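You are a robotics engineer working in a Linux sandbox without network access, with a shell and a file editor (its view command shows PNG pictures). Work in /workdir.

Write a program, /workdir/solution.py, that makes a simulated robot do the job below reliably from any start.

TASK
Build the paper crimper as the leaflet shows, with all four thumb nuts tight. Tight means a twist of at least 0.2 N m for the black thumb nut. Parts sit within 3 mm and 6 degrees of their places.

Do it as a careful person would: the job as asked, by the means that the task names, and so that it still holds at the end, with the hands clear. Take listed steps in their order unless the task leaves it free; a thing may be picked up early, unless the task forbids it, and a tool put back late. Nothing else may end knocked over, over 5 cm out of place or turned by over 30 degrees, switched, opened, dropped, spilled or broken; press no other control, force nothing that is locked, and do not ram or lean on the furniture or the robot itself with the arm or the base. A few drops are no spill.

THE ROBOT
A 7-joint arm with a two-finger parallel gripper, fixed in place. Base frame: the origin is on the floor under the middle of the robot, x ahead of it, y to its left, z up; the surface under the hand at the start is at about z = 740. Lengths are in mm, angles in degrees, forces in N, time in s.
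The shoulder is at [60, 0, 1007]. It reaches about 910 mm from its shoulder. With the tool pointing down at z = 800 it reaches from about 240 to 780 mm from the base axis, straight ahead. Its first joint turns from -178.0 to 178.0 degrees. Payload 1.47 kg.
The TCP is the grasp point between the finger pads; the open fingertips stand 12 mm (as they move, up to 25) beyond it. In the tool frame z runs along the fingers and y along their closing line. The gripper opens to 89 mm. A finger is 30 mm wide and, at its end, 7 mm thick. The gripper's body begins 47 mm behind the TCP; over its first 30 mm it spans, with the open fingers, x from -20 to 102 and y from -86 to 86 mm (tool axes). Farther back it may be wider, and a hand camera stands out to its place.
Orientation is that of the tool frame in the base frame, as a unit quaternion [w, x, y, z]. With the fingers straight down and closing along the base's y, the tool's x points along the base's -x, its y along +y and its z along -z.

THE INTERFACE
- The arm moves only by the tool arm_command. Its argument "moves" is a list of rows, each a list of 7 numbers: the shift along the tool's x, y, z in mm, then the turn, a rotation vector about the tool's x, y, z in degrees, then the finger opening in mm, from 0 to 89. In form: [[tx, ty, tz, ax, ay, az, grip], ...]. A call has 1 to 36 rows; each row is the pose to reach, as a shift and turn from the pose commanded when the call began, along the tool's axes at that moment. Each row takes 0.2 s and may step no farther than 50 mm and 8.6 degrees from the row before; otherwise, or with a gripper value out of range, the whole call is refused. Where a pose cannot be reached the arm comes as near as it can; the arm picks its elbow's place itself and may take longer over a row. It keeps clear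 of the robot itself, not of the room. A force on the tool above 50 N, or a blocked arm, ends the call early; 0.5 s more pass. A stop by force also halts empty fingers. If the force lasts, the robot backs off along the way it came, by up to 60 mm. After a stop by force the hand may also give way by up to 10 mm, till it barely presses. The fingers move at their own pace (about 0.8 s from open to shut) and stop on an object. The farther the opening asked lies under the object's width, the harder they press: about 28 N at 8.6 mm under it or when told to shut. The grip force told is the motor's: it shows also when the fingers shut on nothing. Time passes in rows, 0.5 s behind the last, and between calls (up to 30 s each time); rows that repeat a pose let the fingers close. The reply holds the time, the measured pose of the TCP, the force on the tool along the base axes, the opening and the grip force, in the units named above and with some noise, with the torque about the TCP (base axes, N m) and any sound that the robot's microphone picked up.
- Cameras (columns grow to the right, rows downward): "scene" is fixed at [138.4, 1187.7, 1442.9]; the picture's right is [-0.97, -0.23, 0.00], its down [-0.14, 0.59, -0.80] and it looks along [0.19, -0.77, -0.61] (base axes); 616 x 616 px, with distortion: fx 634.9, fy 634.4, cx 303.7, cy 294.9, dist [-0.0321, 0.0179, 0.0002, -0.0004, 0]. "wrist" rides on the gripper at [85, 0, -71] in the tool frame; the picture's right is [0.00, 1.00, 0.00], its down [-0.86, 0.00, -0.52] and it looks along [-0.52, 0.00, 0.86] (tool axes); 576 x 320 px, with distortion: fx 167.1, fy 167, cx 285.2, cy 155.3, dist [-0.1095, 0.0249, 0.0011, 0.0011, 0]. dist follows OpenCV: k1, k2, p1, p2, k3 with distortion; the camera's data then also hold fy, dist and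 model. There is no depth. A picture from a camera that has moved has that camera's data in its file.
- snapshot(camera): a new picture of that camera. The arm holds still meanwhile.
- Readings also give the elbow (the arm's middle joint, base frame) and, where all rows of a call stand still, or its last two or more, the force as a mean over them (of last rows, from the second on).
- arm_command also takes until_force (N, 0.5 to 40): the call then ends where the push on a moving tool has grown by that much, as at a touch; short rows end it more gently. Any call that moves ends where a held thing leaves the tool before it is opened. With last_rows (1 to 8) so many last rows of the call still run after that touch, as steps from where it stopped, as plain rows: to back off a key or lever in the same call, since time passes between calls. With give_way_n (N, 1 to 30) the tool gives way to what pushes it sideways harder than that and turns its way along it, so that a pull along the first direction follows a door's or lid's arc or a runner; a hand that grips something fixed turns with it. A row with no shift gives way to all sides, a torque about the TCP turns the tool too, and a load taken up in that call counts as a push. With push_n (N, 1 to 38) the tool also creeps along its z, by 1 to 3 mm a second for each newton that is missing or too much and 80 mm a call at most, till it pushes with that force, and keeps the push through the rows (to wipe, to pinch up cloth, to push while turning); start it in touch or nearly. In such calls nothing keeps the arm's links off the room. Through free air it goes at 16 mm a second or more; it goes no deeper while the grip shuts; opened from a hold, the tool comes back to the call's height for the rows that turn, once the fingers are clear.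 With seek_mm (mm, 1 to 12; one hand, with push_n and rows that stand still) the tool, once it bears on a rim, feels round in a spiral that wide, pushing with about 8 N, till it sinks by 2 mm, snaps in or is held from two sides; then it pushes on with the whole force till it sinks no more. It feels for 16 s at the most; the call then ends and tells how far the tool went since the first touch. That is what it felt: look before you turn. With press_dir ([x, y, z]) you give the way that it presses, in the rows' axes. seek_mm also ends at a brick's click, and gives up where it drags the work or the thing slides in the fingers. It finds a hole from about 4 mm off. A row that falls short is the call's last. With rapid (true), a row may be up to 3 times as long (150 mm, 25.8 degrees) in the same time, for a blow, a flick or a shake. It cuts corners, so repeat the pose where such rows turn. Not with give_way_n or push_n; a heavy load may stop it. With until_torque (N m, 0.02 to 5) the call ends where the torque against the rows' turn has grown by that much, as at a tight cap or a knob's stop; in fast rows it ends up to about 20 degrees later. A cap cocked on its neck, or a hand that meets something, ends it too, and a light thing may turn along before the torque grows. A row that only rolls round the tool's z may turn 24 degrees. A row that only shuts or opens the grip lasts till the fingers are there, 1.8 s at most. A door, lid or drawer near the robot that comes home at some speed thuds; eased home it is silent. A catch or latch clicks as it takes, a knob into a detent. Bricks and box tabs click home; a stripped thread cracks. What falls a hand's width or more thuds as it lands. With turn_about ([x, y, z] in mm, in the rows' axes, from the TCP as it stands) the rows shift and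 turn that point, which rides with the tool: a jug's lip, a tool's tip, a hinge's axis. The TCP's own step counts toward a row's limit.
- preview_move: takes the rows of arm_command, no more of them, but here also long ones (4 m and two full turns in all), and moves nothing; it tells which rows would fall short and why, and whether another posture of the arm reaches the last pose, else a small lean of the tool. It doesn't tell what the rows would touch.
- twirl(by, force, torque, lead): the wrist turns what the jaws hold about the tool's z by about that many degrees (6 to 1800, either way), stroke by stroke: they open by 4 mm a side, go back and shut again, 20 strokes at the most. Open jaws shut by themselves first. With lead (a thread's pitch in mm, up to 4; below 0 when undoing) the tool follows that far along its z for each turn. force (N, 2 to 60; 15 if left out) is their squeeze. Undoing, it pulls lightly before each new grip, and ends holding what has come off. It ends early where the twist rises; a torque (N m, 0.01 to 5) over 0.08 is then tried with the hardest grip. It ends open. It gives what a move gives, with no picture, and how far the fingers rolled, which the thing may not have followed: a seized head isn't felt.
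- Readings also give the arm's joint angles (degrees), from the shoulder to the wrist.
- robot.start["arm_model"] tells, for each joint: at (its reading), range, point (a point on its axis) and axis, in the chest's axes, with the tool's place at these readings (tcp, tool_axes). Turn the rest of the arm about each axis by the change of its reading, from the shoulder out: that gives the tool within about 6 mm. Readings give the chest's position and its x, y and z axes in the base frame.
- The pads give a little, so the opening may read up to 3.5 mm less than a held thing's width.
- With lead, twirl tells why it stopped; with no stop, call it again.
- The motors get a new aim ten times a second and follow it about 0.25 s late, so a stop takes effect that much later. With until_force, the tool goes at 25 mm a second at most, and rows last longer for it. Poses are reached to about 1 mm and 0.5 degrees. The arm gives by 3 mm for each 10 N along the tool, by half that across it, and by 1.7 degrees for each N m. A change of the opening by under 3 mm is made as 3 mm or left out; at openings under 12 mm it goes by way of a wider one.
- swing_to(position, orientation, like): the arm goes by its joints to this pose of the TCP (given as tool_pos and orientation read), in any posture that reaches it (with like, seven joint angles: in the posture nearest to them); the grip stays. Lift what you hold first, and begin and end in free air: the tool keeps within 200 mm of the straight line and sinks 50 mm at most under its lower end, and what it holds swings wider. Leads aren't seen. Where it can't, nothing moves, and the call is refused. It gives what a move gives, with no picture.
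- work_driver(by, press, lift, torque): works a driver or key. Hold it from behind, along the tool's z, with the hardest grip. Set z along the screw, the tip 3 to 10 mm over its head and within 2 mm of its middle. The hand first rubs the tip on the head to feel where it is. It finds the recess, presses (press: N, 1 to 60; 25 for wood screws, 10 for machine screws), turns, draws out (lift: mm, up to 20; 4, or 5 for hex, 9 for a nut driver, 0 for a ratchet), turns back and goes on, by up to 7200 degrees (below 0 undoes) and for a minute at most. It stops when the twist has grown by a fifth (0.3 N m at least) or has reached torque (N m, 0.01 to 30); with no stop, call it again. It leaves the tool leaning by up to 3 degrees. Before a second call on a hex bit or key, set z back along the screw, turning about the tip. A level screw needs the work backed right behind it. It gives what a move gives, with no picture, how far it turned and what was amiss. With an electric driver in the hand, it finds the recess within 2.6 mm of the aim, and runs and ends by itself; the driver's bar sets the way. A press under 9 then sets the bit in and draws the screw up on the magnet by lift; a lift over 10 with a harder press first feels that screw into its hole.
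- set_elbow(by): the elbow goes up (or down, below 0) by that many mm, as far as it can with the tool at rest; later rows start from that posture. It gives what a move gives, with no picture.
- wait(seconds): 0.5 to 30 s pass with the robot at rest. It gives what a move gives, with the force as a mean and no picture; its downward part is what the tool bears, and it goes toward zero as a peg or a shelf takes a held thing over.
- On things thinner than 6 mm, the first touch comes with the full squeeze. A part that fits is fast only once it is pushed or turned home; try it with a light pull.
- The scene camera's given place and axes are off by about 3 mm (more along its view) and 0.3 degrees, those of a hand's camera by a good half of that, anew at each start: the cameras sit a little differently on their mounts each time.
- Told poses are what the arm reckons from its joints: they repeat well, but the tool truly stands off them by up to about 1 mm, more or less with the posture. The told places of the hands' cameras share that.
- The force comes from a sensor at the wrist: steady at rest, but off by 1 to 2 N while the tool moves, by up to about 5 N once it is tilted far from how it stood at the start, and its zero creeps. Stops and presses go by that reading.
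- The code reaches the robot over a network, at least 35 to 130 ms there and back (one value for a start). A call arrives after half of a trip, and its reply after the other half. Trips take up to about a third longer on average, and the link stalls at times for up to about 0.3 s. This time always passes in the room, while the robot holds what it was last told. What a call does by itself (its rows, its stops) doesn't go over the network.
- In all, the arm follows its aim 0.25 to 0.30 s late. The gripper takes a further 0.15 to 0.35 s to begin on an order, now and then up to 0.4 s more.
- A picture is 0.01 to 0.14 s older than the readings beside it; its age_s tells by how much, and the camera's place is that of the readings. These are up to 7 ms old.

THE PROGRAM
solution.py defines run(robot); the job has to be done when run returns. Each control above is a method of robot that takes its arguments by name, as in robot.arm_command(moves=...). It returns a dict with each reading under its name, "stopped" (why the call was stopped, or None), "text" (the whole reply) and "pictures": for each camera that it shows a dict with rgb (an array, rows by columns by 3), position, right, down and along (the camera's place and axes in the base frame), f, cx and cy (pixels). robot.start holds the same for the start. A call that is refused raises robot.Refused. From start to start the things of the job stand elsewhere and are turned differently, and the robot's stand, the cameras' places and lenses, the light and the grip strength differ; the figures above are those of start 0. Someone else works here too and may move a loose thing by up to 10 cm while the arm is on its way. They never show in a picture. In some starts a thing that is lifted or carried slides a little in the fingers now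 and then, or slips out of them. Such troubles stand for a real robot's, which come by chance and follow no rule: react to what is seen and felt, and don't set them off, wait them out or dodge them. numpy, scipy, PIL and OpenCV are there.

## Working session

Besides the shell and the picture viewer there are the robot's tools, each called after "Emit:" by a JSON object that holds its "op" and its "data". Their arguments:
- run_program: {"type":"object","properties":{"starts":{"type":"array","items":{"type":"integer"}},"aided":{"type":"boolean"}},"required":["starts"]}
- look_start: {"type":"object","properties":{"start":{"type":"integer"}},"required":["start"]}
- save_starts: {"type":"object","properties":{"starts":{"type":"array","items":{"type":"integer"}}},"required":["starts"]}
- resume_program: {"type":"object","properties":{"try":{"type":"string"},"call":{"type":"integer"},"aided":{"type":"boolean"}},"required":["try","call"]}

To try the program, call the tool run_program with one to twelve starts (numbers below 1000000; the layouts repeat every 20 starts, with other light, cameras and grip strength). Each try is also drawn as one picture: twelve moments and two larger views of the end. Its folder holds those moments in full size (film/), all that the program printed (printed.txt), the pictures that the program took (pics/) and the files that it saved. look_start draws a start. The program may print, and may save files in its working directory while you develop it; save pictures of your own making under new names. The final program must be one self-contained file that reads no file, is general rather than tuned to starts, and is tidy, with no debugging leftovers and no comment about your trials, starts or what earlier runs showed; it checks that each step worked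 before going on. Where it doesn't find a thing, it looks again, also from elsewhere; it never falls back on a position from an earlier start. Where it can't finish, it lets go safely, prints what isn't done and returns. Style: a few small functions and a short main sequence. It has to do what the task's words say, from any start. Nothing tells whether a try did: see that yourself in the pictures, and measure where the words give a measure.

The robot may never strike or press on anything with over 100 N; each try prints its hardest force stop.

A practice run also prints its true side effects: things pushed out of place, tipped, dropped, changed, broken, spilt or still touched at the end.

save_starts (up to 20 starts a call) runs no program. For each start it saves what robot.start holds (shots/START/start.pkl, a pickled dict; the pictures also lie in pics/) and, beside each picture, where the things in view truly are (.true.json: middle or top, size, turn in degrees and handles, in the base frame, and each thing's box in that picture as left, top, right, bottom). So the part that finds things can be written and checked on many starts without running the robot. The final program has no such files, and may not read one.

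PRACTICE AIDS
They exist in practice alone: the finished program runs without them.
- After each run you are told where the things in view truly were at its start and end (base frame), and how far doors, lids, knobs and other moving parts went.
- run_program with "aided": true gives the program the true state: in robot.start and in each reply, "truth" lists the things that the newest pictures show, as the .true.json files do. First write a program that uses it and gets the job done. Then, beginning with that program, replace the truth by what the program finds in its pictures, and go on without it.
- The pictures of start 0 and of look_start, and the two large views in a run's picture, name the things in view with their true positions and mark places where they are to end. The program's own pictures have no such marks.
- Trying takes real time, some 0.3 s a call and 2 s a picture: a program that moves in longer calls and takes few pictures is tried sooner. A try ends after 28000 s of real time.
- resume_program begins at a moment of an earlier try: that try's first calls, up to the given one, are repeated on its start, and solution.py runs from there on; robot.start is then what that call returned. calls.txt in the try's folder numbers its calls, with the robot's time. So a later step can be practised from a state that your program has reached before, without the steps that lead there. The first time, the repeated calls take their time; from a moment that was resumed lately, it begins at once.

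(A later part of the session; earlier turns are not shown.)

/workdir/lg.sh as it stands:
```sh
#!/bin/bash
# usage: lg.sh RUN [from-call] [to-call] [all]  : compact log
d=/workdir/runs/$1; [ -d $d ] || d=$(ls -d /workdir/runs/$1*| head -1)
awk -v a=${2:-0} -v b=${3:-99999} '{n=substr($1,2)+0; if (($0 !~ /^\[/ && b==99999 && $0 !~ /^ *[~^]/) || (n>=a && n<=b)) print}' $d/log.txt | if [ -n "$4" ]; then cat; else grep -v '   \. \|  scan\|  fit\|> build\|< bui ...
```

Emit:
{"op": "run_program", "data": {"starts": [67,71,72,73,74,75,76,77,78,79], "aided": true}}

```text
start 67: the program ran to its end; ended at 1827 s after 998 calls; force stops 0; side effects: crimp foot0 was dropped, not set down; crimp drive was dropped, not set down; crimp feed1 was dropped, not set down; crimp top1 was dropped, not set down; crimp middle0 was dropped, not set down; picture: runs/025_start67/film.png
truly, at the start (base frame, mm): black side block middle [219.0, 605.0, 753.0], turned -18.0 degrees; black side block middle [371.0, 223.0, 753.0], turned 36.0 degrees; white side block middle [161.0, 431.0, 755.0], turned -60.0 degrees; white side block middle [500.0, 307.0, 755.0], turned 93.0 degrees; teal side block middle [138.0, 528.0, 754.0], turned -17.0 degrees; teal side block middle [671.0, 420.0, 754.0], turned 32.0 degrees; knob roller middle [633.0, 335.0, 765.0], turned -45.0 degrees; plain roller middle [273.0, 697.0, 765.0], turned -45.0 degrees; crimper bridge middle [269.0, 365.0, 744.0], turned 128.0 degrees; yellow buffer middle [113.0, 799.0, 747.0], turned -100.0 degrees; yellow buffer middle [78.0, 706.0, 747.0], turned -174.0 degrees; yellow buffer middle [601.0, 265.0, 747.0], turned 140.0 degrees; yellow buffer middle [640.0, 96.0, 747.0], turned 76.0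 degrees; feed block middle [46.0, 613.0, 762.0], turned -105.0 degrees; feed block middle [543.0, 180.0, 762.0], turned 18.0 degrees; black thumb nut middle [282.0, 775.0, 747.0], turned 15.0 degrees
truly, at the end (base frame, mm): black side block middle [363.0, 529.0, 767.0], turned -45.0 degrees; black side block middle [459.0, 433.0, 767.0], turned -45.0 degrees; white side block middle [363.0, 529.0, 795.0], turned -45.0 degrees; white side block middle [459.0, 433.0, 795.0], turned 135.0 degrees; teal side block middle [362.0, 529.0, 825.0], turned -45.0 degrees; teal side block middle [459.0, 433.0, 825.0], turned 135.0 degrees; knob roller middle [418.0, 473.0, 780.0], turned -45.0 degrees; plain roller middle [411.0, 481.0, 811.0], turned -45.0 degrees; crimper bridge middle [411.0, 481.0, 857.0], turned 135.0 degrees; yellow buffer middle [381.0, 548.0, 846.0], turned -126.0 degrees; yellow buffer middle [344.0, 511.0, 846.0], turned 155.0 degrees; yellow buffer middle [440.0, 415.0, 846.0], turned 156.0 degrees; feed block middle [449.0, 519.0, 776.0], turned 135.0 degrees; feed block middle [372.0, 442.0, 776.0], turned -45.0 degrees; black thumb nut middle [282.0, 775.0, 747.0], turned 15.0 degrees; black thumb nut middle [117.0, 657.0, 747.0], turned -178.0 degrees
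Stopped: DEV END. Not done: black thumb nut, black thumb nut

start 71: the program ran to its end; ended at 858 s after 503 calls; force stops 0; side effects: crimp foot0 on the floor; picture: runs/025_start71/film.png
truly, at the start (base frame, mm): black side block middle [426.0, 560.0, 753.0], turned 129.0 degrees; black side block middle [544.0, -113.0, 753.0], turned 12.0 degrees; white side block middle [696.0, 264.0, 755.0], turned 7.0 degrees; white side block middle [678.0, -306.0, 755.0], turned 106.0 degrees; teal side block middle [559.0, 445.0, 754.0], turned -43.0 degrees; teal side block middle [422.0, -242.0, 754.0], turned 45.0 degrees; knob roller middle [634.0, -161.0, 765.0], turned -90.0 degrees; plain roller middle [636.0, 350.0, 765.0], turned -90.0 degrees; crimper bridge middle [414.0, 108.0, 744.0], turned -93.0 degrees; yellow buffer middle [498.0, 449.0, 747.0], turned 170.0 degrees; yellow buffer middle [417.0, 425.0, 747.0], turned 12.0 degrees; yellow buffer middle [461.0, 243.0, 747.0], turned 83.0 degrees; yellow buffer middle [709.0, -179.0, 747.0], turned -84.0 degrees; feed block middle [518.0, 361.0, 762.0], turned 73.0 degrees; feed block middle [400.0, -137.0, 762.0], turned 40.0 degrees; black thumb nut middle [716.0, 372.0, 747.0], turned -151.0 degrees
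truly, at the end (base frame, mm): black side block middle [580.0, 32.0, 767.0], turned 91.0 degrees; white side block middle [696.0, 264.0, 755.0], turned 7.0 degrees; white side block middle [678.0, -306.0, 755.0], turned 106.0 degrees; teal side block middle [559.0, 445.0, 754.0], turned -43.0 degrees; teal side block middle [422.0, -242.0, 754.0], turned 45.0 degrees; knob roller middle [634.0, -161.0, 765.0], turned -90.0 degrees; plain roller middle [636.0, 350.0, 765.0], turned -90.0 degrees; crimper bridge middle [414.0, 108.0, 744.0], turned -93.0 degrees; yellow buffer middle [498.0, 449.0, 747.0], turned 170.0 degrees; yellow buffer middle [417.0, 425.0, 747.0], turned 12.0 degrees; yellow buffer middle [461.0, 243.0, 747.0], turned 83.0 degrees; yellow buffer middle [709.0, -179.0, 747.0], turned -84.0 degrees; feed block middle [518.0, 361.0, 762.0], turned 73.0 degrees; feed block middle [400.0, -137.0, 762.0], turned 40.0 degrees; black thumb nut middle [716.0, 372.0, 747.0], turned -151.0 degrees; black thumb nut middle [385.0, 311.0, 747.0], turned -166.0 degrees
Stopped: a black side block was not found. Not done: black s

start 72: the program ran to its end; ended at 1725 s after 971 calls; force stops 0; side effects: crimp foot1 was dropped, not set down; crimp bridge was dropped, not set down; crimp top0 was dropped, not set down; crimp feed1 was dropped, not set down; crimp middle0 was dropped, not set down; picture: runs/025_start72/film.png
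truly, at the start (base frame, mm): black side block middle [172.0, 754.0, 753.0], turned 53.0 degrees; black side block middle [664.0, 101.0, 753.0], turned 97.0 degrees; white side block middle [161.0, 461.0, 755.0], turned -6.0 degrees; white side block middle [565.0, 138.0, 755.0], turned 75.0 degrees; teal side block middle [145.0, 558.0, 754.0], turned -42.0 degrees; teal side block middle [505.0, 254.0, 754.0], turned -52.0 degrees; knob roller middle [633.0, 264.0, 765.0], turned -45.0 degrees; plain roller middle [273.0, 626.0, 765.0], turned -45.0 degrees; crimper bridge middle [282.0, 329.0, 744.0], turned -45.0 degrees; yellow buffer middle [293.0, 676.0, 747.0], turned 10.0 degrees; yellow buffer middle [249.0, 502.0, 747.0], turned 6.0 degrees; yellow buffer middle [381.0, 249.0, 747.0], turned 51.0 degrees; yellow buffer middle [727.0, 310.0, 747.0], turned 103.0 degrees; feed block middle [1.0, 595.0, 762.0], turned -88.0 degrees; feed block middle [507.0, 71.0, 762.0], turned -150.0 degrees; black thumb nut middle [42.0, 487.0, 747.0], turned -61.0 degrees
truly, at the end (base frame, mm): black side block middle [458.0, 363.0, 767.0], turned -45.0 degrees; black side block middle [363.0, 458.0, 767.0], turned 135.0 degrees; white side block middle [458.0, 363.0, 795.0], turned -45.0 degrees; white side block middle [362.0, 459.0, 795.0], turned 135.0 degrees; teal side block middle [363.0, 459.0, 825.0], turned -45.0 degrees; teal side block middle [458.0, 363.0, 825.0], turned -45.0 degrees; knob roller middle [418.0, 403.0, 780.0], turned -45.0 degrees; plain roller middle [411.0, 411.0, 811.0], turned -45.0 degrees; crimper bridge middle [411.0, 410.0, 857.0], turned 135.0 degrees; yellow buffer middle [381.0, 476.0, 846.0], turned -8.0 degrees;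 yellow buffer middle [476.0, 381.0, 846.0], turned -24.0 degrees; yellow buffer middle [440.0, 344.0, 846.0], turned 23.0 degrees; yellow buffer middle [344.0, 440.0, 846.0], turned 95.0 degrees; feed block middle [448.0, 449.0, 776.0], turned 135.0 degrees; feed block middle [371.0, 372.0, 776.0], turned -45.0 degrees; black thumb nut middle [42.0, 487.0, 747.0], turned -61.0 degrees
Stopped: DEV END. Not done: black thumb nut, black thumb nut

start 73: the program ran to its end; ended at 1591 s after 909 calls; force stops 0; side effects: crimp foot0 was dropped, not set down; crimp top0 was dropped, not set down; crimp drive was dropped, not set down; crimp idler was dropped, not set down; crimp top1 was dropped, not set down; picture: runs/025_start73/film.png
truly, at the start (base frame, mm): black side block middle [193.0, 437.0, 753.0], turned 10.0 degrees; black side block middle [696.0, -36.0, 753.0], turned 26.0 degrees; white side block middle [341.0, 289.0, 755.0], turned 62.0 degrees; white side block middle [753.0, -140.0, 755.0], turned -134.0 degrees; teal side block middle [441.0, 321.0, 754.0], turned 121.0 degrees; teal side block middle [721.0, 60.0, 754.0], turned 175.0 degrees; knob roller middle [810.0, 87.0, 765.0], turned -45.0 degrees; plain roller middle [450.0, 449.0, 765.0], turned -45.0 degrees; crimper bridge middle [498.0, 110.0, 744.0], turned -43.0 degrees; yellow buffer middle [276.0, 255.0, 747.0], turned -149.0 degrees; yellow buffer middle [535.0, 595.0, 747.0], turned 75.0 degrees; yellow buffer middle [854.0, 109.0, 747.0], turned -136.0 degrees; yellow buffer middle [363.0, 203.0, 747.0], turned 42.0 degrees; feed block middle [343.0, 438.0, 762.0], turned 76.0 degrees; feed block middle [796.0, -74.0, 762.0], turned 148.0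 degrees; black thumb nut middle [606.0, 503.0, 747.0], turned -54.0 degrees
truly, at the end (base frame, mm): black side block middle [635.0, 185.0, 767.0], turned -45.0 degrees; black side block middle [539.0, 281.0, 767.0], turned 135.0 degrees; white side block middle [635.0, 185.0, 795.0], turned 135.0 degrees; white side block middle [539.0, 282.0, 795.0], turned -45.0 degrees; teal side block middle [635.0, 185.0, 825.0], turned 135.0 degrees; teal side block middle [539.0, 282.0, 825.0], turned -45.0 degrees; knob roller middle [595.0, 226.0, 780.0], turned -45.0 degrees; plain roller middle [587.0, 234.0, 811.0], turned 135.0 degrees; crimper bridge middle [304.0, 311.0, 744.0], turned -1.0 degrees; yellow buffer middle [521.0, 263.0, 846.0], turned -165.0 degrees; yellow buffer middle [557.0, 300.0, 846.0], turned 45.0 degrees; yellow buffer middle [653.0, 204.0, 846.0], turned -121.0 degrees; yellow buffer middle [617.0, 167.0, 846.0], turned 29.0 degrees; feed block middle [625.0, 272.0, 776.0], turned 135.0 degrees; feed block middle [548.0, 195.0, 776.0], turned 135.0 degrees; black thumb nut middle [606.0, 503.0, 747.0], turned -54.0 degrees
Stopped: row 1 steps farther than a row can; nothing moved.

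start 74: the program ran to its end; ended at 1317 s after 743 calls; force stops 0; side effects: none; picture: runs/025_start74/film.png
truly, at the start (base frame, mm): black side block middle [322.0, 530.0, 753.0], turned 146.0 degrees; black side block middle [798.0, -14.0, 753.0], turned -46.0 degrees; white side block middle [393.0, 485.0, 755.0], turned 175.0 degrees; white side block middle [699.0, 120.0, 755.0], turned -33.0 degrees; teal side block middle [130.0, 539.0, 754.0], turned -66.0 degrees; teal side block middle [728.0, 222.0, 754.0], turned 15.0 degrees; knob roller middle [775.0, 264.0, 765.0], turned -45.0 degrees; plain roller middle [414.0, 626.0, 765.0], turned -45.0 degrees; crimper bridge middle [455.0, 283.0, 744.0], turned 126.0 degrees; yellow buffer middle [316.0, 709.0, 747.0], turned -1.0 degrees; yellow buffer middle [338.0, 361.0, 747.0], turned -176.0 degrees; yellow buffer middle [376.0, 380.0, 747.0], turned -168.0 degrees; yellow buffer middle [667.0, 38.0, 747.0], turned -33.0 degrees; feed block middle [153.0, 654.0, 762.0], turned -173.0 degrees; feed block middle [563.0, 159.0, 762.0], turned 93.0 degrees; black thumb nut middle [202.0, 480.0, 747.0], turned -129.0 degrees
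truly, at the end (base frame, mm): black side block middle [600.0, 362.0, 767.0], turned 134.0 degrees; black side block middle [503.0, 458.0, 767.0], turned -45.0 degrees; white side block middle [600.0, 361.0, 795.0], turned -45.0 degrees; white side block middle [504.0, 458.0, 795.0], turned -45.0 degrees; teal side block middle [503.0, 458.0, 825.0], turned -45.0 degrees; teal side block middle [600.0, 362.0, 825.0], turned -45.0 degrees; knob roller middle [559.0, 402.0, 780.0], turned -45.0 degrees; plain roller middle [551.0, 409.0, 811.0], turned -45.0 degrees; crimper bridge middle [455.0, 283.0, 744.0], turned 126.0 degrees; yellow buffer middle [316.0, 709.0, 747.0], turned -1.0 degrees; yellow buffer middle [338.0, 361.0, 747.0], turned -176.0 degrees; yellow buffer middle [376.0, 380.0, 747.0], turned -168.0 degrees; yellow buffer middle [667.0, 38.0, 747.0], turned -33.0 degrees; feed block middle [590.0, 449.0, 776.0], turned 135.0 degrees; feed block middle [605.0, 538.0, 773.0], turned -136.0 degrees; black thumb nut middle [202.0, 480.0, 747.0], turned -129.0 degrees
Stopped: a feed block was not found. Not done: feed block, y

start 75: the program ran to its end; ended at 1530 s after 885 calls; force stops 1, the hardest at 97 N; side effects: crimp drive was dropped, not set down; crimp feed0 was dropped, not set down; crimp middle1 was dropped, not set down; crimp middle0 was dropped, not set down; picture: runs/025_start75/film.png
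truly, at the start (base frame, mm): black side block middle [172.0, 445.0, 753.0], turned 46.0 degrees; black side block middle [597.0, 155.0, 753.0], turned -22.0 degrees; white side block middle [238.0, 645.0, 755.0], turned 158.0 degrees; white side block middle [539.0, -9.0, 755.0], turned 13.0 degrees; teal side block middle [197.0, 557.0, 754.0], turned 138.0 degrees; teal side block middle [758.0, 233.0, 754.0], turned -116.0 degrees; knob roller middle [704.0, 193.0, 765.0], turned -45.0 degrees; plain roller middle [343.0, 556.0, 765.0], turned -45.0 degrees; crimper bridge middle [379.0, 217.0, 744.0], turned -46.0 degrees; yellow buffer middle [215.0, 318.0, 747.0], turned -172.0 degrees; yellow buffer middle [246.0, 463.0, 747.0], turned -51.0 degrees; yellow buffer middle [305.0, 386.0, 747.0], turned 151.0 degrees; yellow buffer middle [569.0, 48.0, 747.0], turned -64.0 degrees; feed block middle [49.0, 600.0, 762.0], turned -121.0 degrees; feed block middle [724.0, -55.0, 762.0], turned 102.0 degrees; black thumb nut middle [357.0, 452.0, 747.0], turned 129.0 degrees
truly, at the end (base frame, mm): black side block middle [530.0, 291.0, 767.0], turned -45.0 degrees; black side block middle [433.0, 388.0, 767.0], turned -45.0 degrees; white side block middle [433.0, 388.0, 795.0], turned 135.0 degrees; white side block middle [529.0, 292.0, 795.0], turned -45.0 degrees; teal side block middle [433.0, 388.0, 825.0], turned 135.0 degrees; teal side block middle [530.0, 291.0, 825.0], turned -45.0 degrees; knob roller middle [489.0, 333.0, 780.0], turned -45.0 degrees; plain roller middle [480.0, 341.0, 811.0], turned 135.0 degrees; crimper bridge middle [480.0, 339.0, 857.0], turned 135.0 degrees; yellow buffer middle [415.0, 369.0, 846.0], turned 172.0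 degrees; yellow buffer middle [451.0, 407.0, 846.0], turned -60.0 degrees; yellow buffer middle [511.0, 272.0, 846.0], turned 150.0 degrees; feed block middle [519.0, 378.0, 776.0], turned 135.0 degrees; feed block middle [442.0, 302.0, 776.0], turned 135.0 degrees; black thumb nut middle [541.0, 629.0, 747.0], turned 17.0 degrees; black thumb nut middle [499.0, 51.0, 747.0], turned 147.0 degrees
Stopped: DEV END. Not done: black thumb nut, black thumb nut

start 76: the program ran to its end; ended at 1678 s after 898 calls; force stops 0; side effects: crimp nut3 on the floor; crimp foot1 was dropped, not set down; crimp feed0 was dropped, not set down; crimp foot0 was dropped, not set down; crimp bridge was dropped, not set down; crimp middle0 was dropped, not set down; picture: runs/025_start76/film.png
truly, at the start (base frame, mm): black side block middle [387.0, 479.0, 753.0], turned 19.0 degrees; black side block middle [411.0, 48.0, 753.0], turned 43.0 degrees; white side block middle [485.0, 586.0, 755.0], turned -124.0 degrees; white side block middle [535.0, 21.0, 755.0], turned 43.0 degrees; teal side block middle [533.0, 398.0, 754.0], turned 82.0 degrees; teal side block middle [452.0, -137.0, 754.0], turned 104.0 degrees; knob roller middle [634.0, -61.0, 765.0], turned -90.0 degrees; plain roller middle [636.0, 450.0, 765.0], turned -90.0 degrees; crimper bridge middle [403.0, 241.0, 744.0], turned -74.0 degrees; yellow buffer middle [436.0, 426.0, 747.0], turned 83.0 degrees; yellow buffer middle [623.0, 650.0, 747.0], turned -54.0 degrees; yellow buffer middle [481.0, -89.0, 747.0], turned -171.0 degrees; yellow buffer middle [689.0, -29.0, 747.0], turned -152.0 degrees; feed block middle [730.0, 546.0, 762.0], turned -68.0 degrees; feed block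 middle [508.0, -270.0, 762.0], turned -68.0 degrees; black thumb nut middle [381.0, 404.0, 747.0], turned 127.0 degrees
truly, at the end (base frame, mm): black side block middle [579.0, 132.0, 767.0], turned -90.0 degrees; black side block middle [580.0, 268.0, 767.0], turned 90.0 degrees; white side block middle [580.0, 269.0, 795.0], turned -90.0 degrees; white side block middle [581.0, 132.0, 795.0], turned 90.0 degrees; teal side block middle [580.0, 131.0, 825.0], turned 90.0 degrees; teal side block middle [580.0, 267.0, 825.0], turned 90.0 degrees; knob roller middle [580.0, 189.0, 780.0], turned -90.0 degrees; plain roller middle [581.0, 199.0, 811.0], turned -90.0 degrees; crimper bridge middle [580.0, 199.0, 857.0], turned -90.0 degrees; yellow buffer middle [554.0, 132.0, 846.0], turned 52.0 degrees; yellow buffer middle [606.0, 268.0, 846.0], turned -82.0 degrees; yellow buffer middle [555.0, 268.0, 846.0], turned -126.0 degrees; yellow buffer middle [606.0, 132.0, 846.0], turned -141.0 degrees; feed block middle [634.0, 199.0, 776.0], turned -90.0 degrees; feed block middle [527.0, 200.0, 776.0], turned -90.0 degrees; black thumb nut middle [381.0, 404.0, 747.0], turned 127.0 degrees
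Stopped: DEV END. Not done: black thumb nut, black thumb nut

start 77: the program ran to its end; ended at 2039 s after 1240 calls; force stops 0; side effects: crimp foot1 was dropped, not set down; crimp feed0 was dropped, not set down; crimp foot0 was dropped, not set down; crimp middle0 was dropped, not set down; picture: runs/025_start77/film.png
truly, at the start (base frame, mm): black side block middle [362.0, 582.0, 753.0], turned 108.0 degrees; black side block middle [404.0, -7.0, 753.0], turned 153.0 degrees; white side block middle [539.0, 443.0, 755.0], turned 163.0 degrees; white side block middle [348.0, -153.0, 755.0], turned 38.0 degrees; teal side block middle [291.0, 571.0, 754.0], turned 172.0 degrees; teal side block middle [242.0, -122.0, 754.0], turned 31.0 degrees; knob roller middle [484.0, -11.0, 765.0], turned -90.0 degrees; plain roller middle [486.0, 500.0, 765.0], turned -90.0 degrees; crimper bridge middle [235.0, 266.0, 744.0], turned -90.0 degrees; yellow buffer middle [420.0, 503.0, 747.0], turned 158.0 degrees; yellow buffer middle [297.0, 454.0, 747.0], turned 8.0 degrees; yellow buffer middle [318.0, -63.0, 747.0], turned 58.0 degrees; yellow buffer middle [601.0, -46.0, 747.0], turned 61.0 degrees; feed block middle [405.0, 683.0, 762.0], turned 126.0 degrees; feed block middle [435.0, -162.0, 762.0], turned 13.0 degrees; black thumb nut middle [357.0, 441.0, 747.0], turned 168.0 degrees
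truly, at the end (base frame, mm): black side block middle [430.0, 182.0, 767.0], turned 90.0 degrees; black side block middle [430.0, 318.0, 767.0], turned 90.0 degrees; white side block middle [430.0, 182.0, 795.0], turned -90.0 degrees; white side block middle [430.0, 318.0, 795.0], turned 90.0 degrees; teal side block middle [430.0, 183.0, 825.0], turned 90.0 degrees; teal side block middle [430.0, 318.0, 825.0], turned 90.0 degrees; knob roller middle [430.0, 240.0, 780.0], turned -90.0 degrees; plain roller middle [430.0, 250.0, 811.0], turned 90.0 degrees; crimper bridge middle [235.0, 266.0, 744.0], turned -90.0 degrees; yellow buffer middle [121.0, 157.0, 54.0], turned 88.0 degrees; yellow buffer middle [404.0, 182.0, 846.0], turned -67.0 degrees; yellow buffer middle [456.0, 183.0, 846.0], turned 101.0 degrees; yellow buffer middle [404.0, 318.0, 846.0], turned -144.0 degrees; feed block middle [485.0, 250.0, 776.0], turned -90.0 degrees; feed block middle [375.0, 250.0, 776.0], turned 90.0 degrees; black thumb nut middle [357.0, 541.0, 752.0], turned 27.0 degrees
Stopped: a yellow buffer was not found. Not done: yellow buf

start 78: the program ran to its end; ended at 1237 s after 701 calls; force stops 0; side effects: none; picture: runs/025_start78/film.png
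truly, at the start (base frame, mm): black side block middle [610.0, 190.0, 753.0], turned -92.0 degrees; black side block middle [336.0, -223.0, 753.0], turned 86.0 degrees; white side block middle [512.0, 313.0, 755.0], turned -74.0 degrees; white side block middle [507.0, -215.0, 755.0], turned 97.0 degrees; teal side block middle [737.0, 351.0, 754.0], turned -169.0 degrees; teal side block middle [480.0, -155.0, 754.0], turned -121.0 degrees; knob roller middle [584.0, -211.0, 765.0], turned -90.0 degrees; plain roller middle [586.0, 300.0, 765.0], turned -90.0 degrees; crimper bridge middle [379.0, 46.0, 744.0], turned -89.0 degrees; yellow buffer middle [640.0, 435.0, 747.0], turned -34.0 degrees; yellow buffer middle [366.0, 373.0, 747.0], turned 61.0 degrees; yellow buffer middle [409.0, -164.0, 747.0], turned 100.0 degrees; yellow buffer middle [497.0, -368.0, 747.0], turned -43.0 degrees; feed block middle [391.0, 269.0, 762.0], turned 34.0 degrees; feed block middle [485.0, -281.0, 762.0], turned 86.0 degrees; black thumb nut middle [427.0, 343.0, 747.0], turned -168.0 degrees
truly, at the end (base frame, mm): black side block middle [529.0, -18.0, 767.0], turned -89.0 degrees; black side block middle [530.0, 118.0, 767.0], turned 89.0 degrees; white side block middle [569.0, 46.0, 789.0], turned -83.0 degrees; white side block middle [530.0, -18.0, 795.0], turned 90.0 degrees; teal side block middle [737.0, 351.0, 754.0], turned -169.0 degrees; teal side block middle [480.0, -155.0, 754.0], turned -121.0 degrees; knob roller middle [530.0, 38.0, 780.0], turned -90.0 degrees; plain roller middle [586.0, 300.0, 765.0], turned -90.0 degrees; crimper bridge middle [379.0, 46.0, 744.0], turned -89.0 degrees; yellow buffer middle [640.0, 435.0, 747.0], turned -34.0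 degrees; yellow buffer middle [366.0, 373.0, 747.0], turned 61.0 degrees; yellow buffer middle [409.0, -164.0, 747.0], turned 100.0 degrees; yellow buffer middle [497.0, -368.0, 747.0], turned -43.0 degrees; feed block middle [391.0, 269.0, 762.0], turned 34.0 degrees; feed block middle [485.0, -281.0, 762.0], turned 86.0 degrees; black thumb nut middle [427.0, 343.0, 747.0], turned -168.0 degrees
Stopped: a white side block was not found. Not done: white s

start 79: the program ran to its end; ended at 148 s after 85 calls; force stops 0; side effects: none; picture: runs/025_start79/film.png
truly, at the start (base frame, mm): black side block middle [539.0, -24.0, 753.0], turned -18.0 degrees; black side block middle [560.0, -379.0, 753.0], turned -159.0 degrees; white side block middle [389.0, -7.0, 755.0], turned -31.0 degrees; white side block middle [709.0, -482.0, 755.0], turned 152.0 degrees; teal side block middle [549.0, 148.0, 754.0], turned -3.0 degrees; teal side block middle [464.0, -423.0, 754.0], turned 21.0 degrees; knob roller middle [634.0, -461.0, 765.0], turned -90.0 degrees; plain roller middle [636.0, 50.0, 765.0], turned -90.0 degrees; crimper bridge middle [413.0, -200.0, 744.0], turned -90.0 degrees; yellow buffer middle [389.0, -86.0, 747.0], turned 145.0 degrees; yellow buffer middle [464.0, 20.0, 747.0], turned 150.0 degrees; yellow buffer middle [491.0, -19.0, 747.0], turned 81.0 degrees; yellow buffer middle [413.0, -524.0, 747.0], turned -52.0 degrees; feed block middle [501.0, 267.0, 762.0], turned -106.0 degrees; feed block middle [500.0, -632.0, 762.0], turned 60.0 degrees; black thumb nut middle [442.0, 79.0, 747.0], turned 101.0 degrees
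truly, at the end (base frame, mm): black side block middle [559.0, -31.0, 751.0], turned -139.0 degrees; black side block middle [560.0, -379.0, 753.0], turned -159.0 degrees; white side block middle [389.0, -7.0, 755.0], turned -31.0 degrees; white side block middle [709.0, -482.0, 755.0], turned 152.0 degrees; teal side block middle [549.0, 148.0, 754.0], turned -3.0 degrees; teal side block middle [464.0, -423.0, 754.0], turned 21.0 degrees; knob roller middle [634.0, -461.0, 765.0], turned -90.0 degrees; plain roller middle [636.0, 50.0, 765.0], turned -90.0 degrees; crimper bridge middle [413.0, -200.0, 744.0], turned -90.0 degrees; yellow buffer middle [389.0, -86.0, 747.0], turned 145.0 degrees; yellow buffer middle [464.0, 20.0, 747.0], turned 150.0 degrees; yellow buffer middle [491.0, -19.0, 747.0], turned 81.0 degrees; yellow buffer middle [413.0, -524.0, 747.0], turned -52.0 degrees; feed block middle [501.0, 267.0, 762.0], turned -106.0 degrees; feed block middle [500.0, -632.0, 762.0], turned 60.0 degrees; black thumb nut middle [442.0, 79.0, 747.0], turned 101.0 degrees
Stopped: row 1 steps farther than a row can; nothing moved.
```

```bash
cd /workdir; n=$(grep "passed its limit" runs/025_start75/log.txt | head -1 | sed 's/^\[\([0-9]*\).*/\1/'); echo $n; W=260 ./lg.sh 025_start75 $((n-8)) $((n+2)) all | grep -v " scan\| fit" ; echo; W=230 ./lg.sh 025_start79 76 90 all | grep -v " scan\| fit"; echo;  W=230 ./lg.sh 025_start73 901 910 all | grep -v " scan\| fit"
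```

```text
746
[738 1263s] . arm_c 2 [449.7, 405.9, 869.7] F [1.3, -1.1, -0.7] M-0.01 g 16.5 19.5 j [52, 24, -7, 102, 3, 55, 0] 
[739 1265s] . arm_c 5 [449.8, 405.6, 867.2] F [-0.2, -0.3, -0.1] M-0.01 g 16.5 19.4 j [52, 24, -6, 102, 3, 54, 0] stopped in row 5: touch; 
[740 1266s] . arm_c 2 [450.3, 405.8, 869.1] F [-1.7, -3.2, -0.8] M-0.01 g 16.5 19.5 j [52, 24, -6, 101, 3, 56, -1] 
[741 1268s] . arm_c 5 [450.4, 405.9, 867.8] F [-1.6, -2.7, 0.3] M-0.01 g 16.5 19.3 j [52, 24, -6, 101, 3, 55, -1] stopped in row 5: touch; 
[741 1268s] < lower False 
[742 1271s] . arm_c 12 [450.5, 407.6, 912.0] F [-0.7, 0.5, -0.4] M-0.01 g 16.5 19.6 j [51, 22, -6, 98, 3, 62, -1] 
[742 1271s] < insert False [0.4 0.6]
[742 1271s] > set_aside yellow buffer(8.8,33.3,-1.1 y75.0 t28.2) w18 l0 o30 BUILD
[742 1271s] > free_spot yellow buffer(8.8,33.3,-1.1 y75.0 t28.2) w18 l0 o30 BUILD (450.5,407.6,912.0 y45.2 t0.8)
[742 1271s] > choose_grip yellow buffer(250.4,392.8,740.3 y0.0 t0.0)
[742 1271s] < choose_grip yellow buffer(0.0,0.0,28.0 y60.0 t0.0) w18 l0 o30 BUILD 
[742 1271s] < free_spot yellow buffer(250.4,392.8,740.3 y0.0 t0.0) 
[743 1273s] . arm_c 9 [258.9, 425.8, 921.7] F [-0.7, 0.5, -0.1] M0.05 g 16.5 18.8 j [63, 26, 5, 89, -5, 93, -6] 
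[744 1276s] . arm_c 8 [258.7, 426.5, 769.3] F [-1.3, -1.5, 5.5] M0.04 g 16.5 19.3 j [64, 38, 3, 97, -6, 74, -5] 
[745 1276s] > has_slid yellow buffer(8.8,33.3,-1.1 y75.0 t28.2) w18 l0 o30 BUILD
[745 1276s] < has_slid True 
[746 1278s] . arm_c 5 [264.7, 445.3, 768.1] F [-0.8, -0.2, 4.5] M0.06 g 16.5 19.7 j [67, 63, 2, 58, -7, 107, -5] stops so far: 1, the hardest at 97 N stopped in row 5: the force on the tool passed its limit at 97 N (the readings are from after the stop); the c
[747 1278s] . arm_c 22 [264.6, 445.2, 768.6] F [-0.9, 0.4, 1.2] M0.10 g 16.5 19.6 j [67, 63, 2, 57, -7, 108, -5] stops so far: 1, the hardest at 97 N stopped in row 1: touch; 
[748 1280s] . arm_c 2 [264.7, 445.4, 768.1] F [-0.8, 0.5, -0.2] M0.09 g 27.2 0.1 j [67, 63, 2, 57, -7, 107, -5] stops so far: 1, the hardest at 97 N

[76 138s] . arm_c 6 [532.9, -22.0, 811.5] F [-0.4, 0.1, 0.4] M0.00 g 34.1 0.0 j [-7, 14, 5, 127, -2, 39, -74] 
[78 139s] . arm_c 2 [533.0, -21.5, 806.2] F [-0.2, 0.1, 0.6] M0.00 g 34.1 0.1 j [-7, 15, 5, 127, -2, 38, -74] 
[79 141s] . arm_c 7 [533.7, -22.2, 781.8] F [-0.2, 0.1, 0.6] M0.00 g 34.1 0.0 j [-7, 18, 4, 127, -3, 34, -74] 
[80 143s] . arm_c 2 [533.7, -22.3, 781.9] F [-0.4, 0.3, 1.1] M-0.01 g 22.0 26.5 j [-8, 18, 5, 128, -2, 34, -74] 
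[82 144s] . arm_c 5 [533.0, -22.8, 817.2] F [-0.2, 0.3, -0.6] M0.00 g 22.0 26.7 j [-8, 14, 5, 127, -2, 39, -75] 
[82 144s] < pick black(0.7,-0.2,41.7 y-179.9 t0.6) w22 l0 o34 BUILD 
[83 146s] . arm_c 6 [532.9, -22.4, 899.0] F [-0.4, 0.2, 0.0] M-0.01 g 12.1 0.1 j [-8, 5, 5, 123, 0, 52, -75] stopped in row 4: the held thing left the tool; the commanded pose is now the measured one
[83 146s] P Stopped: row 1 steps farther than a row can; nothing moved. Not done: black, black, knob roller, white, white, plain roller, teal, teal, feed block, feed block, yellow buffer, yellow buffer, yellow buffer, yellow buffe
[84 148s] . arm_c 6 [532.7, -22.2, 980.5] F [-0.1, 0.0, 0.2] M-0.01 g 30.1 0.1 j [-8, 0, 5, 115, 0, 65, -76] 
[84 148s] mount [ 0. 0.16 -0.14 -0.04 0.01 0.01] [0.27 0.22 0.2 0.07 0.06 0.05] {'t_snapshot': 14, 't_arm_command': 67, 't_swing_to': 5} real 206

[902 1583s] . arm_c 2 [304.2, 304.5, 791.8] F [0.6, 1.2, 0.3] M0.02 g 37.6 0.1 j [49, 4, 3, 145, -1, 30, 52] 
[903 1585s] . arm_c 7 [304.6, 304.0, 766.8] F [0.4, 1.4, 0.0] M0.03 g 37.6 0.0 j [48, 9, 3, 146, -1, 26, 52] 
[904 1586s] . arm_c 2 [304.4, 304.0, 766.7] F [0.3, 1.3, 0.1] M0.02 g 26.0 24.4 j [48, 9, 3, 146, -1, 26, 52] 
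[906 1588s] . arm_c 5 [303.8, 304.3, 802.8] F [0.4, 1.3, -1.6] M0.02 g 26.0 25.0 j [48, 2, 3, 145, 0, 32, 51] 
[906 1588s] < pick crimper bridge(0.2,0.3,26.5 y-90.1 t0.4) w26 l0 o38 BUILD 
[907 1589s] . arm_c 6 [303.7, 303.9, 878.9] F [0.5, 1.2, 0.1] M0.02 g 15.6 0.1 j [48, -8, 4, 141, 1, 46, 51] stopped in row 4: the held thing left the tool; the commanded pose is now the measured one
[907 1589s] P Stopped: row 1 steps farther than a row can; nothing moved. Not done: crimper bridge, black thumb nut, black thumb nut, black thumb nut, black thumb nut, last check of the nuts.
[908 1591s] . arm_c 7 [303.4, 303.8, 980.8] F [0.6, 1.2, 0.2] M0.02 g 15.6 0.0 j [47, -16, 4, 131, 1, 65, 50] 
[908 1591s] mount [-0.35 0.08 -0.2 -0.01 -0.03 0.04] [0.3 0.29 0.24 0.06 0.05 0.05] {'t_snapshot': 109, 't_arm_command': 1193, 't_swing_to': 35} real 1707
```

```bash
cd /workdir && wc -l src/*.py && cat mk.sh && cat src/a_geometry.py src/d_arm.py
```

```text
  149 src/a_geometry.py
  135 src/b_vision.py
   99 src/c_models.py
  124 src/d_arm.py
   84 src/e_find.py
  261 src/f_bench.py
  148 src/f_perch.py
  374 src/g_job.py
   28 src/x_drop.py
    8 src/x_exp.py
    3 src/x_fast.py
   23 src/x_tumble.py
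   73 src/z_debug.py
 1509 total
cd /workdir; cat src/[a-g]_*.py > solution.py; [ "$1" = final ] || cat src/z_debug.py >> solution.py; [ -n "$2" ] && cat $2 >> solution.py; python3 -c "import ast;ast.parse(open('solution.py').read())"
import contextlib
import copy
import functools
import itertools
import operator
from dataclasses import dataclass, replace

import cv2
import numpy as np
from scipy.spatial.transform import Rotation


# ---------------------------------------------------------------- poses and shapes

def pose(shift=(0, 0, 0), turn=(0, 0, 0)):
    """A 4x4 pose from a shift in mm and a rotation vector in degrees."""
    T = np.eye(4)
    T[:3, :3] = Rotation.from_rotvec(np.array(turn, float), degrees=True).as_matrix()
    T[:3, 3] = shift
    return T


def flat(x, y, z, yaw=0.0):
    return pose((x, y, z), (0, 0, yaw))


def twist(T):
    """The shift and the rotation vector of a pose, as six numbers."""
    return np.r_[T[:3, 3], Rotation.from_matrix(T[:3, :3]).as_rotvec(degrees=True)]


def apply(T, points):
    return np.asarray(points, float) @ T[:3, :3].T + T[:3, 3]


def heading(v):
    return np.degrees(np.arctan2(v[1], v[0]))


def wrap(angle, period=360.0):
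    return (angle + period / 2) % period - period / 2


def unit(v):
    return v / np.maximum(np.linalg.norm(v, axis=-1, keepdims=True), 1e-9)


inv = np.linalg.inv
norm = np.linalg.norm
first = operator.itemgetter(0)


class Prism:
    """A convex prism over an anticlockwise outline, with points sampled on its edges and faces."""

    def __init__(self, outline, z0, z1, place=np.eye(4), smooth=False, paint=None):
        a = np.array(outline, float)
        b = np.roll(a, -1, 0)
        self.paint = paint
        out = unit(np.c_[(b - a)[:, 1], (a - b)[:, 0], np.zeros(len(a))])
        up = np.array([0, 0, 1.0])
        self.normals = np.vstack([out, up, -up]) @ place[:3, :3].T
        self.offsets = np.r_[(out[:, :2] * a).sum(1), z1, -z0] + self.normals @ place[:3, 3]
        edges, faces = [], []
        for i in range(len(a)):
            lines = [(np.r_[a[i], z1], np.r_[b[i], z1], up, False), (np.r_[a[i], z0], np.r_[b[i], z0], -up, False),
                     (np.r_[a[i], z0], np.r_[a[i], z1], out[i - 1], smooth)]
            for p, q, other, soft in lines:
                for s in spread(norm(q - p), 1.5) if norm(q - p) > 0.2 else []:
                    edges.append(np.r_[p + s * (q - p), unit(q - p), out[i], other, soft])
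            for s, t in itertools.product(spread(norm(b[i] - a[i]), 4), spread(z1 - z0, 4)):
                faces.append(np.r_[a[i] + s * (b[i] - a[i]), z0 + t * (z1 - z0), out[i]])
        low, size = a.min(0), np.ptp(a, axis=0)
        for st in itertools.product(spread(size[0], 4), spread(size[1], 4)):
            p = low + st * size
            if (((p - a) * out[:, :2]).sum(1) < 0).all():
                faces += [np.r_[p, z1, up], np.r_[p, z0, -up]]
        self.edges, self.faces = np.array(edges), np.array(faces)
        for table in (self.edges, self.faces):
            table[:, :3] = apply(place, table[:, :3])
            for k in range(3, table.shape[1] - 2, 3):
                table[:, k:k + 3] = table[:, k:k + 3] @ place[:3, :3].T

    def distance(self, points):
        return (points @ self.normals.T - self.offsets).max(-1)

    def hides(self, points, eye):
        """Whether the prism lies between each of the points and the eye."""
        outside = points @ self.normals.T - self.offsets + 0.02
        closing = (points - eye) @ self.normals.T
        cross = outside / np.where(np.abs(closing) < 1e-9, 1e-9, closing)
        enter = np.where(closing > -1e-9, cross, 0).max(1)
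        leave = np.where(closing > -1e-9, 1, cross).min(1)
        return enter < leave


def spread(length, step):
    """Evenly spread fractions of a length, about one for each step."""
    n = max(1, round(length / step))
    return (np.arange(n) + 0.5) / n


def box(x0, x1, y0, y1, z0, z1, **kw):
    return Prism([(x0, y0), (x1, y0), (x1, y1), (x0, y1)], z0, z1, **kw)


def circle(radius, n):
    angles = np.arange(n) * 2 * np.pi / n
    return radius * np.c_[np.cos(angles), np.sin(angles), np.zeros(n)]


def cylinder(radius, z0, z1, x=0, y=0, **kw):
    return Prism(circle(radius, 24 if radius < 10 else 48)[:, :2] + (x, y), z0, z1, smooth=True, **kw)


def hole(radius, z, x=0, y=0):
    return cylinder(radius, z + 0.06, z + 0.08, x, y)


class Shape:
    """A thing as a union of prisms."""

    def __init__(self, *prisms):
        self.prisms = prisms
        edges, faces, paints = [], [], []
        for prism in prisms:
            others = [p for p in prisms if p is not prism]
            edges.append(prism.edges[self.distance(prism.edges[:, :3], others) > 0.03])
            faces.append(prism.faces[self.distance(prism.faces[:, :3], others) > 0.1])
            paints += [prism.paint] * len(faces[-1])
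        self.edges, self.faces, self.paints = np.vstack(edges), np.vstack(faces), np.array(paints)
        self.radius = norm(self.edges[:, :3], axis=1).max()

    def distance(self, points, prisms=None):
        prisms = self.prisms if prisms is None else prisms
        return np.min([p.distance(points) for p in prisms] + [np.full(len(points), np.inf)], axis=0)

    def hides(self, points, eye):
        return np.any([p.hides(points, eye) for p in self.prisms], axis=0)

    def outline(self, eye):
        """The edge points, with their tangents, that are seen from the eye."""
        e = self.edges
        one, other = [((eye - e[:, :3]) * e[:, k:k + 3]).sum(1) > 0 for k in (6, 9)]
        e = e[np.where(e[:, 12] > 0, one ^ other, one | other)]
        e = e[~self.hides(e[:, :3], eye)]
        return e[:, :3], e[:, 3:6]


# ---------------------------------------------------------------- the arm

REACH = 643.0


class Arm:
    """Moves the tool to poses in the base frame and takes calibrated pictures."""

    def __init__(self, robot):
        self.robot, self.mount, self.grip, self.bias = robot, MOUNT, 89.0, np.array([-0.7, 0, 0])
        self.take(robot.start)

    def take(self, reply, aim=None):
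        """Notes a reply. The joints move in small steps, so the aim is only drawn part way to the measured pose."""
        w, x, y, z = reply['orientation']
        self.reply, self.gap = reply, reply['finger_gap']
        self.pose = pose(reply['tool_pos'], Rotation.from_quat([x, y, z, w]).as_rotvec(degrees=True))
        self.aim = self.pose
        if aim is not None:
            if reply['stopped']:
                aim = pose((0, 0, self.pose[2, 3] - aim[2, 3])) @ aim
            off = twist(inv(aim) @ self.pose)
            if norm(off[:3]) < 2.5 and norm(off[3:]) < 1:
                self.aim = aim @ pose(*np.split(off * (0.2 if norm(reply['force']) < 3.5 else 0), 2))
        return reply['stopped']

    def follow(self, path, **options):
        """Goes through the poses, one for each row; returns whether it got to the last."""
        for poses in (path[k:k + 36] for k in range(0, len(path), 36)):
            rows = [[*map(float, twist(inv(self.aim) @ T)), float(self.grip)] for T in poses]
            if self.take(self.robot.arm_command(moves=rows, **options), poses[-1]) or not self.is_at(poses[-1]):
                return False
        return True

    def is_at(self, T, within=4):
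        off = twist(inv(T) @ self.pose)
        return norm(off[:3]) < within and norm(off[3:]) < within / 2

    def move(self, target, step=30, **options):
        return self.follow(line(self.aim, target, step), **options)

    def shift(self, by, step=30, **options):
        return self.move(pose(by) @ self.aim, step, **options)

    def travel(self, target, height):
        """Goes up to a height, across, and down to the target; returns whether it got there."""
        for _ in range(3):
            start, end = [within_reach(T, max(height, T[2, 3])) for T in (self.aim, target)]
            path = line(self.aim, start, 25)
            for T in line(start, end, 40):
                path += line(path[-1], within_reach(T, T[2, 3]), 48)
            self.follow(path)
            if self.reply['stopped']:
                break
            self.raise_elbow()
            if self.is_at(end, 30):
                return self.move(target, 20)
        return False

    def raise_elbow(self):
        """Brings the elbow back over the line from shoulder to hand, from which it drifts, and the wrist with it."""
        joints = list(self.reply['joint angles'])
        if abs(joints[2]) > 20 or abs(joints[4]) > 110:
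            joints[0], joints[2], joints[4:] = heading(self.aim[:3, 3] - SHOULDER), 0, (0, 60, -wrist_roll(self.aim))
            x, y, z, w = Rotation.from_matrix(self.aim[:3, :3]).as_quat().tolist()
            with contextlib.suppress(self.robot.Refused):
                reply = self.robot.swing_to(position=self.aim[:3, 3].tolist(), orientation=[w, x, y, z], like=joints)
                self.take(reply, self.aim)

        self.grip = opening
        self.follow([self.aim] * 2)

    def look(self):
        picture = self.robot.snapshot(camera='wrist')['pictures']['wrist']
        self.pose = camera_pose(picture) @ inv(MOUNT)
        return View(picture, self.pose @ self.mount, [(hand(round(self.gap), 1.2, whole=False), self.pose)])


def camera_pose(picture):
    axes = Rotation.from_matrix(np.array([picture['right'], picture['down'], picture['along']]).T)
    return pose(picture['position'], axes.as_rotvec(degrees=True))


def wrist_roll(T):
    """The hand camera's heading from the arm's own, which is nearly the last joint's angle."""
    return wrap(heading(T[:3, 0]) - heading(T[:3, 3] - SHOULDER))


def stretch(T):
    """How far the wrist stands from the shoulder."""
    flange = T[:3, 3] - 247 * T[:3, 2] - SHOULDER
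    along = flange @ T[:3, 2]
    return np.hypot(along, norm(flange - along * T[:3, 2]) - 76)


def reachable(T):
    return 160 < stretch(T) < REACH and abs(wrist_roll(T)) < 150


def within_reach(T, height):
    """The pose at this height, drawn in or pushed out till the arm reaches it with ease."""
    T = pose((0, 0, height - T[2, 3])) @ T
    outward = unit((T[:3, 3] - SHOULDER) * [1, 1, 0])
    while stretch(T) > REACH - 3 and norm((T[:3, 3] - SHOULDER)[:2]) > 400:
        T = pose(-4 * outward) @ T
    while norm((T[:3, 3] - 247 * T[:3, 2] - SHOULDER)[:2]) < 230:
        T = pose(4 * outward) @ T
    return T


def line(start, end, step):
    """Poses from start to end on a straight line, rolling the way that the wrist allows."""
    turn = wrist_roll(end) - wrist_roll(start) + wrap(heading(end[:3, 3] - SHOULDER) - heading(start[:3, 3] - SHOULDER))
    rest = twist(inv(flat(0, 0, 0, turn) @ start) @ end)[3:]
    shift = end[:3, 3] - start[:3, 3]
    n = int(max(1, np.ceil(norm(shift) / step), np.ceil((abs(turn) + norm(rest)) / 8)))
    path = []
    for s in np.arange(1, n + 1) / n:
        path.append(flat(0, 0, 0, s * turn) @ start @ pose(turn=s * rest))
        path[-1][:3, 3] = start[:3, 3] + s * shift
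    return path
```

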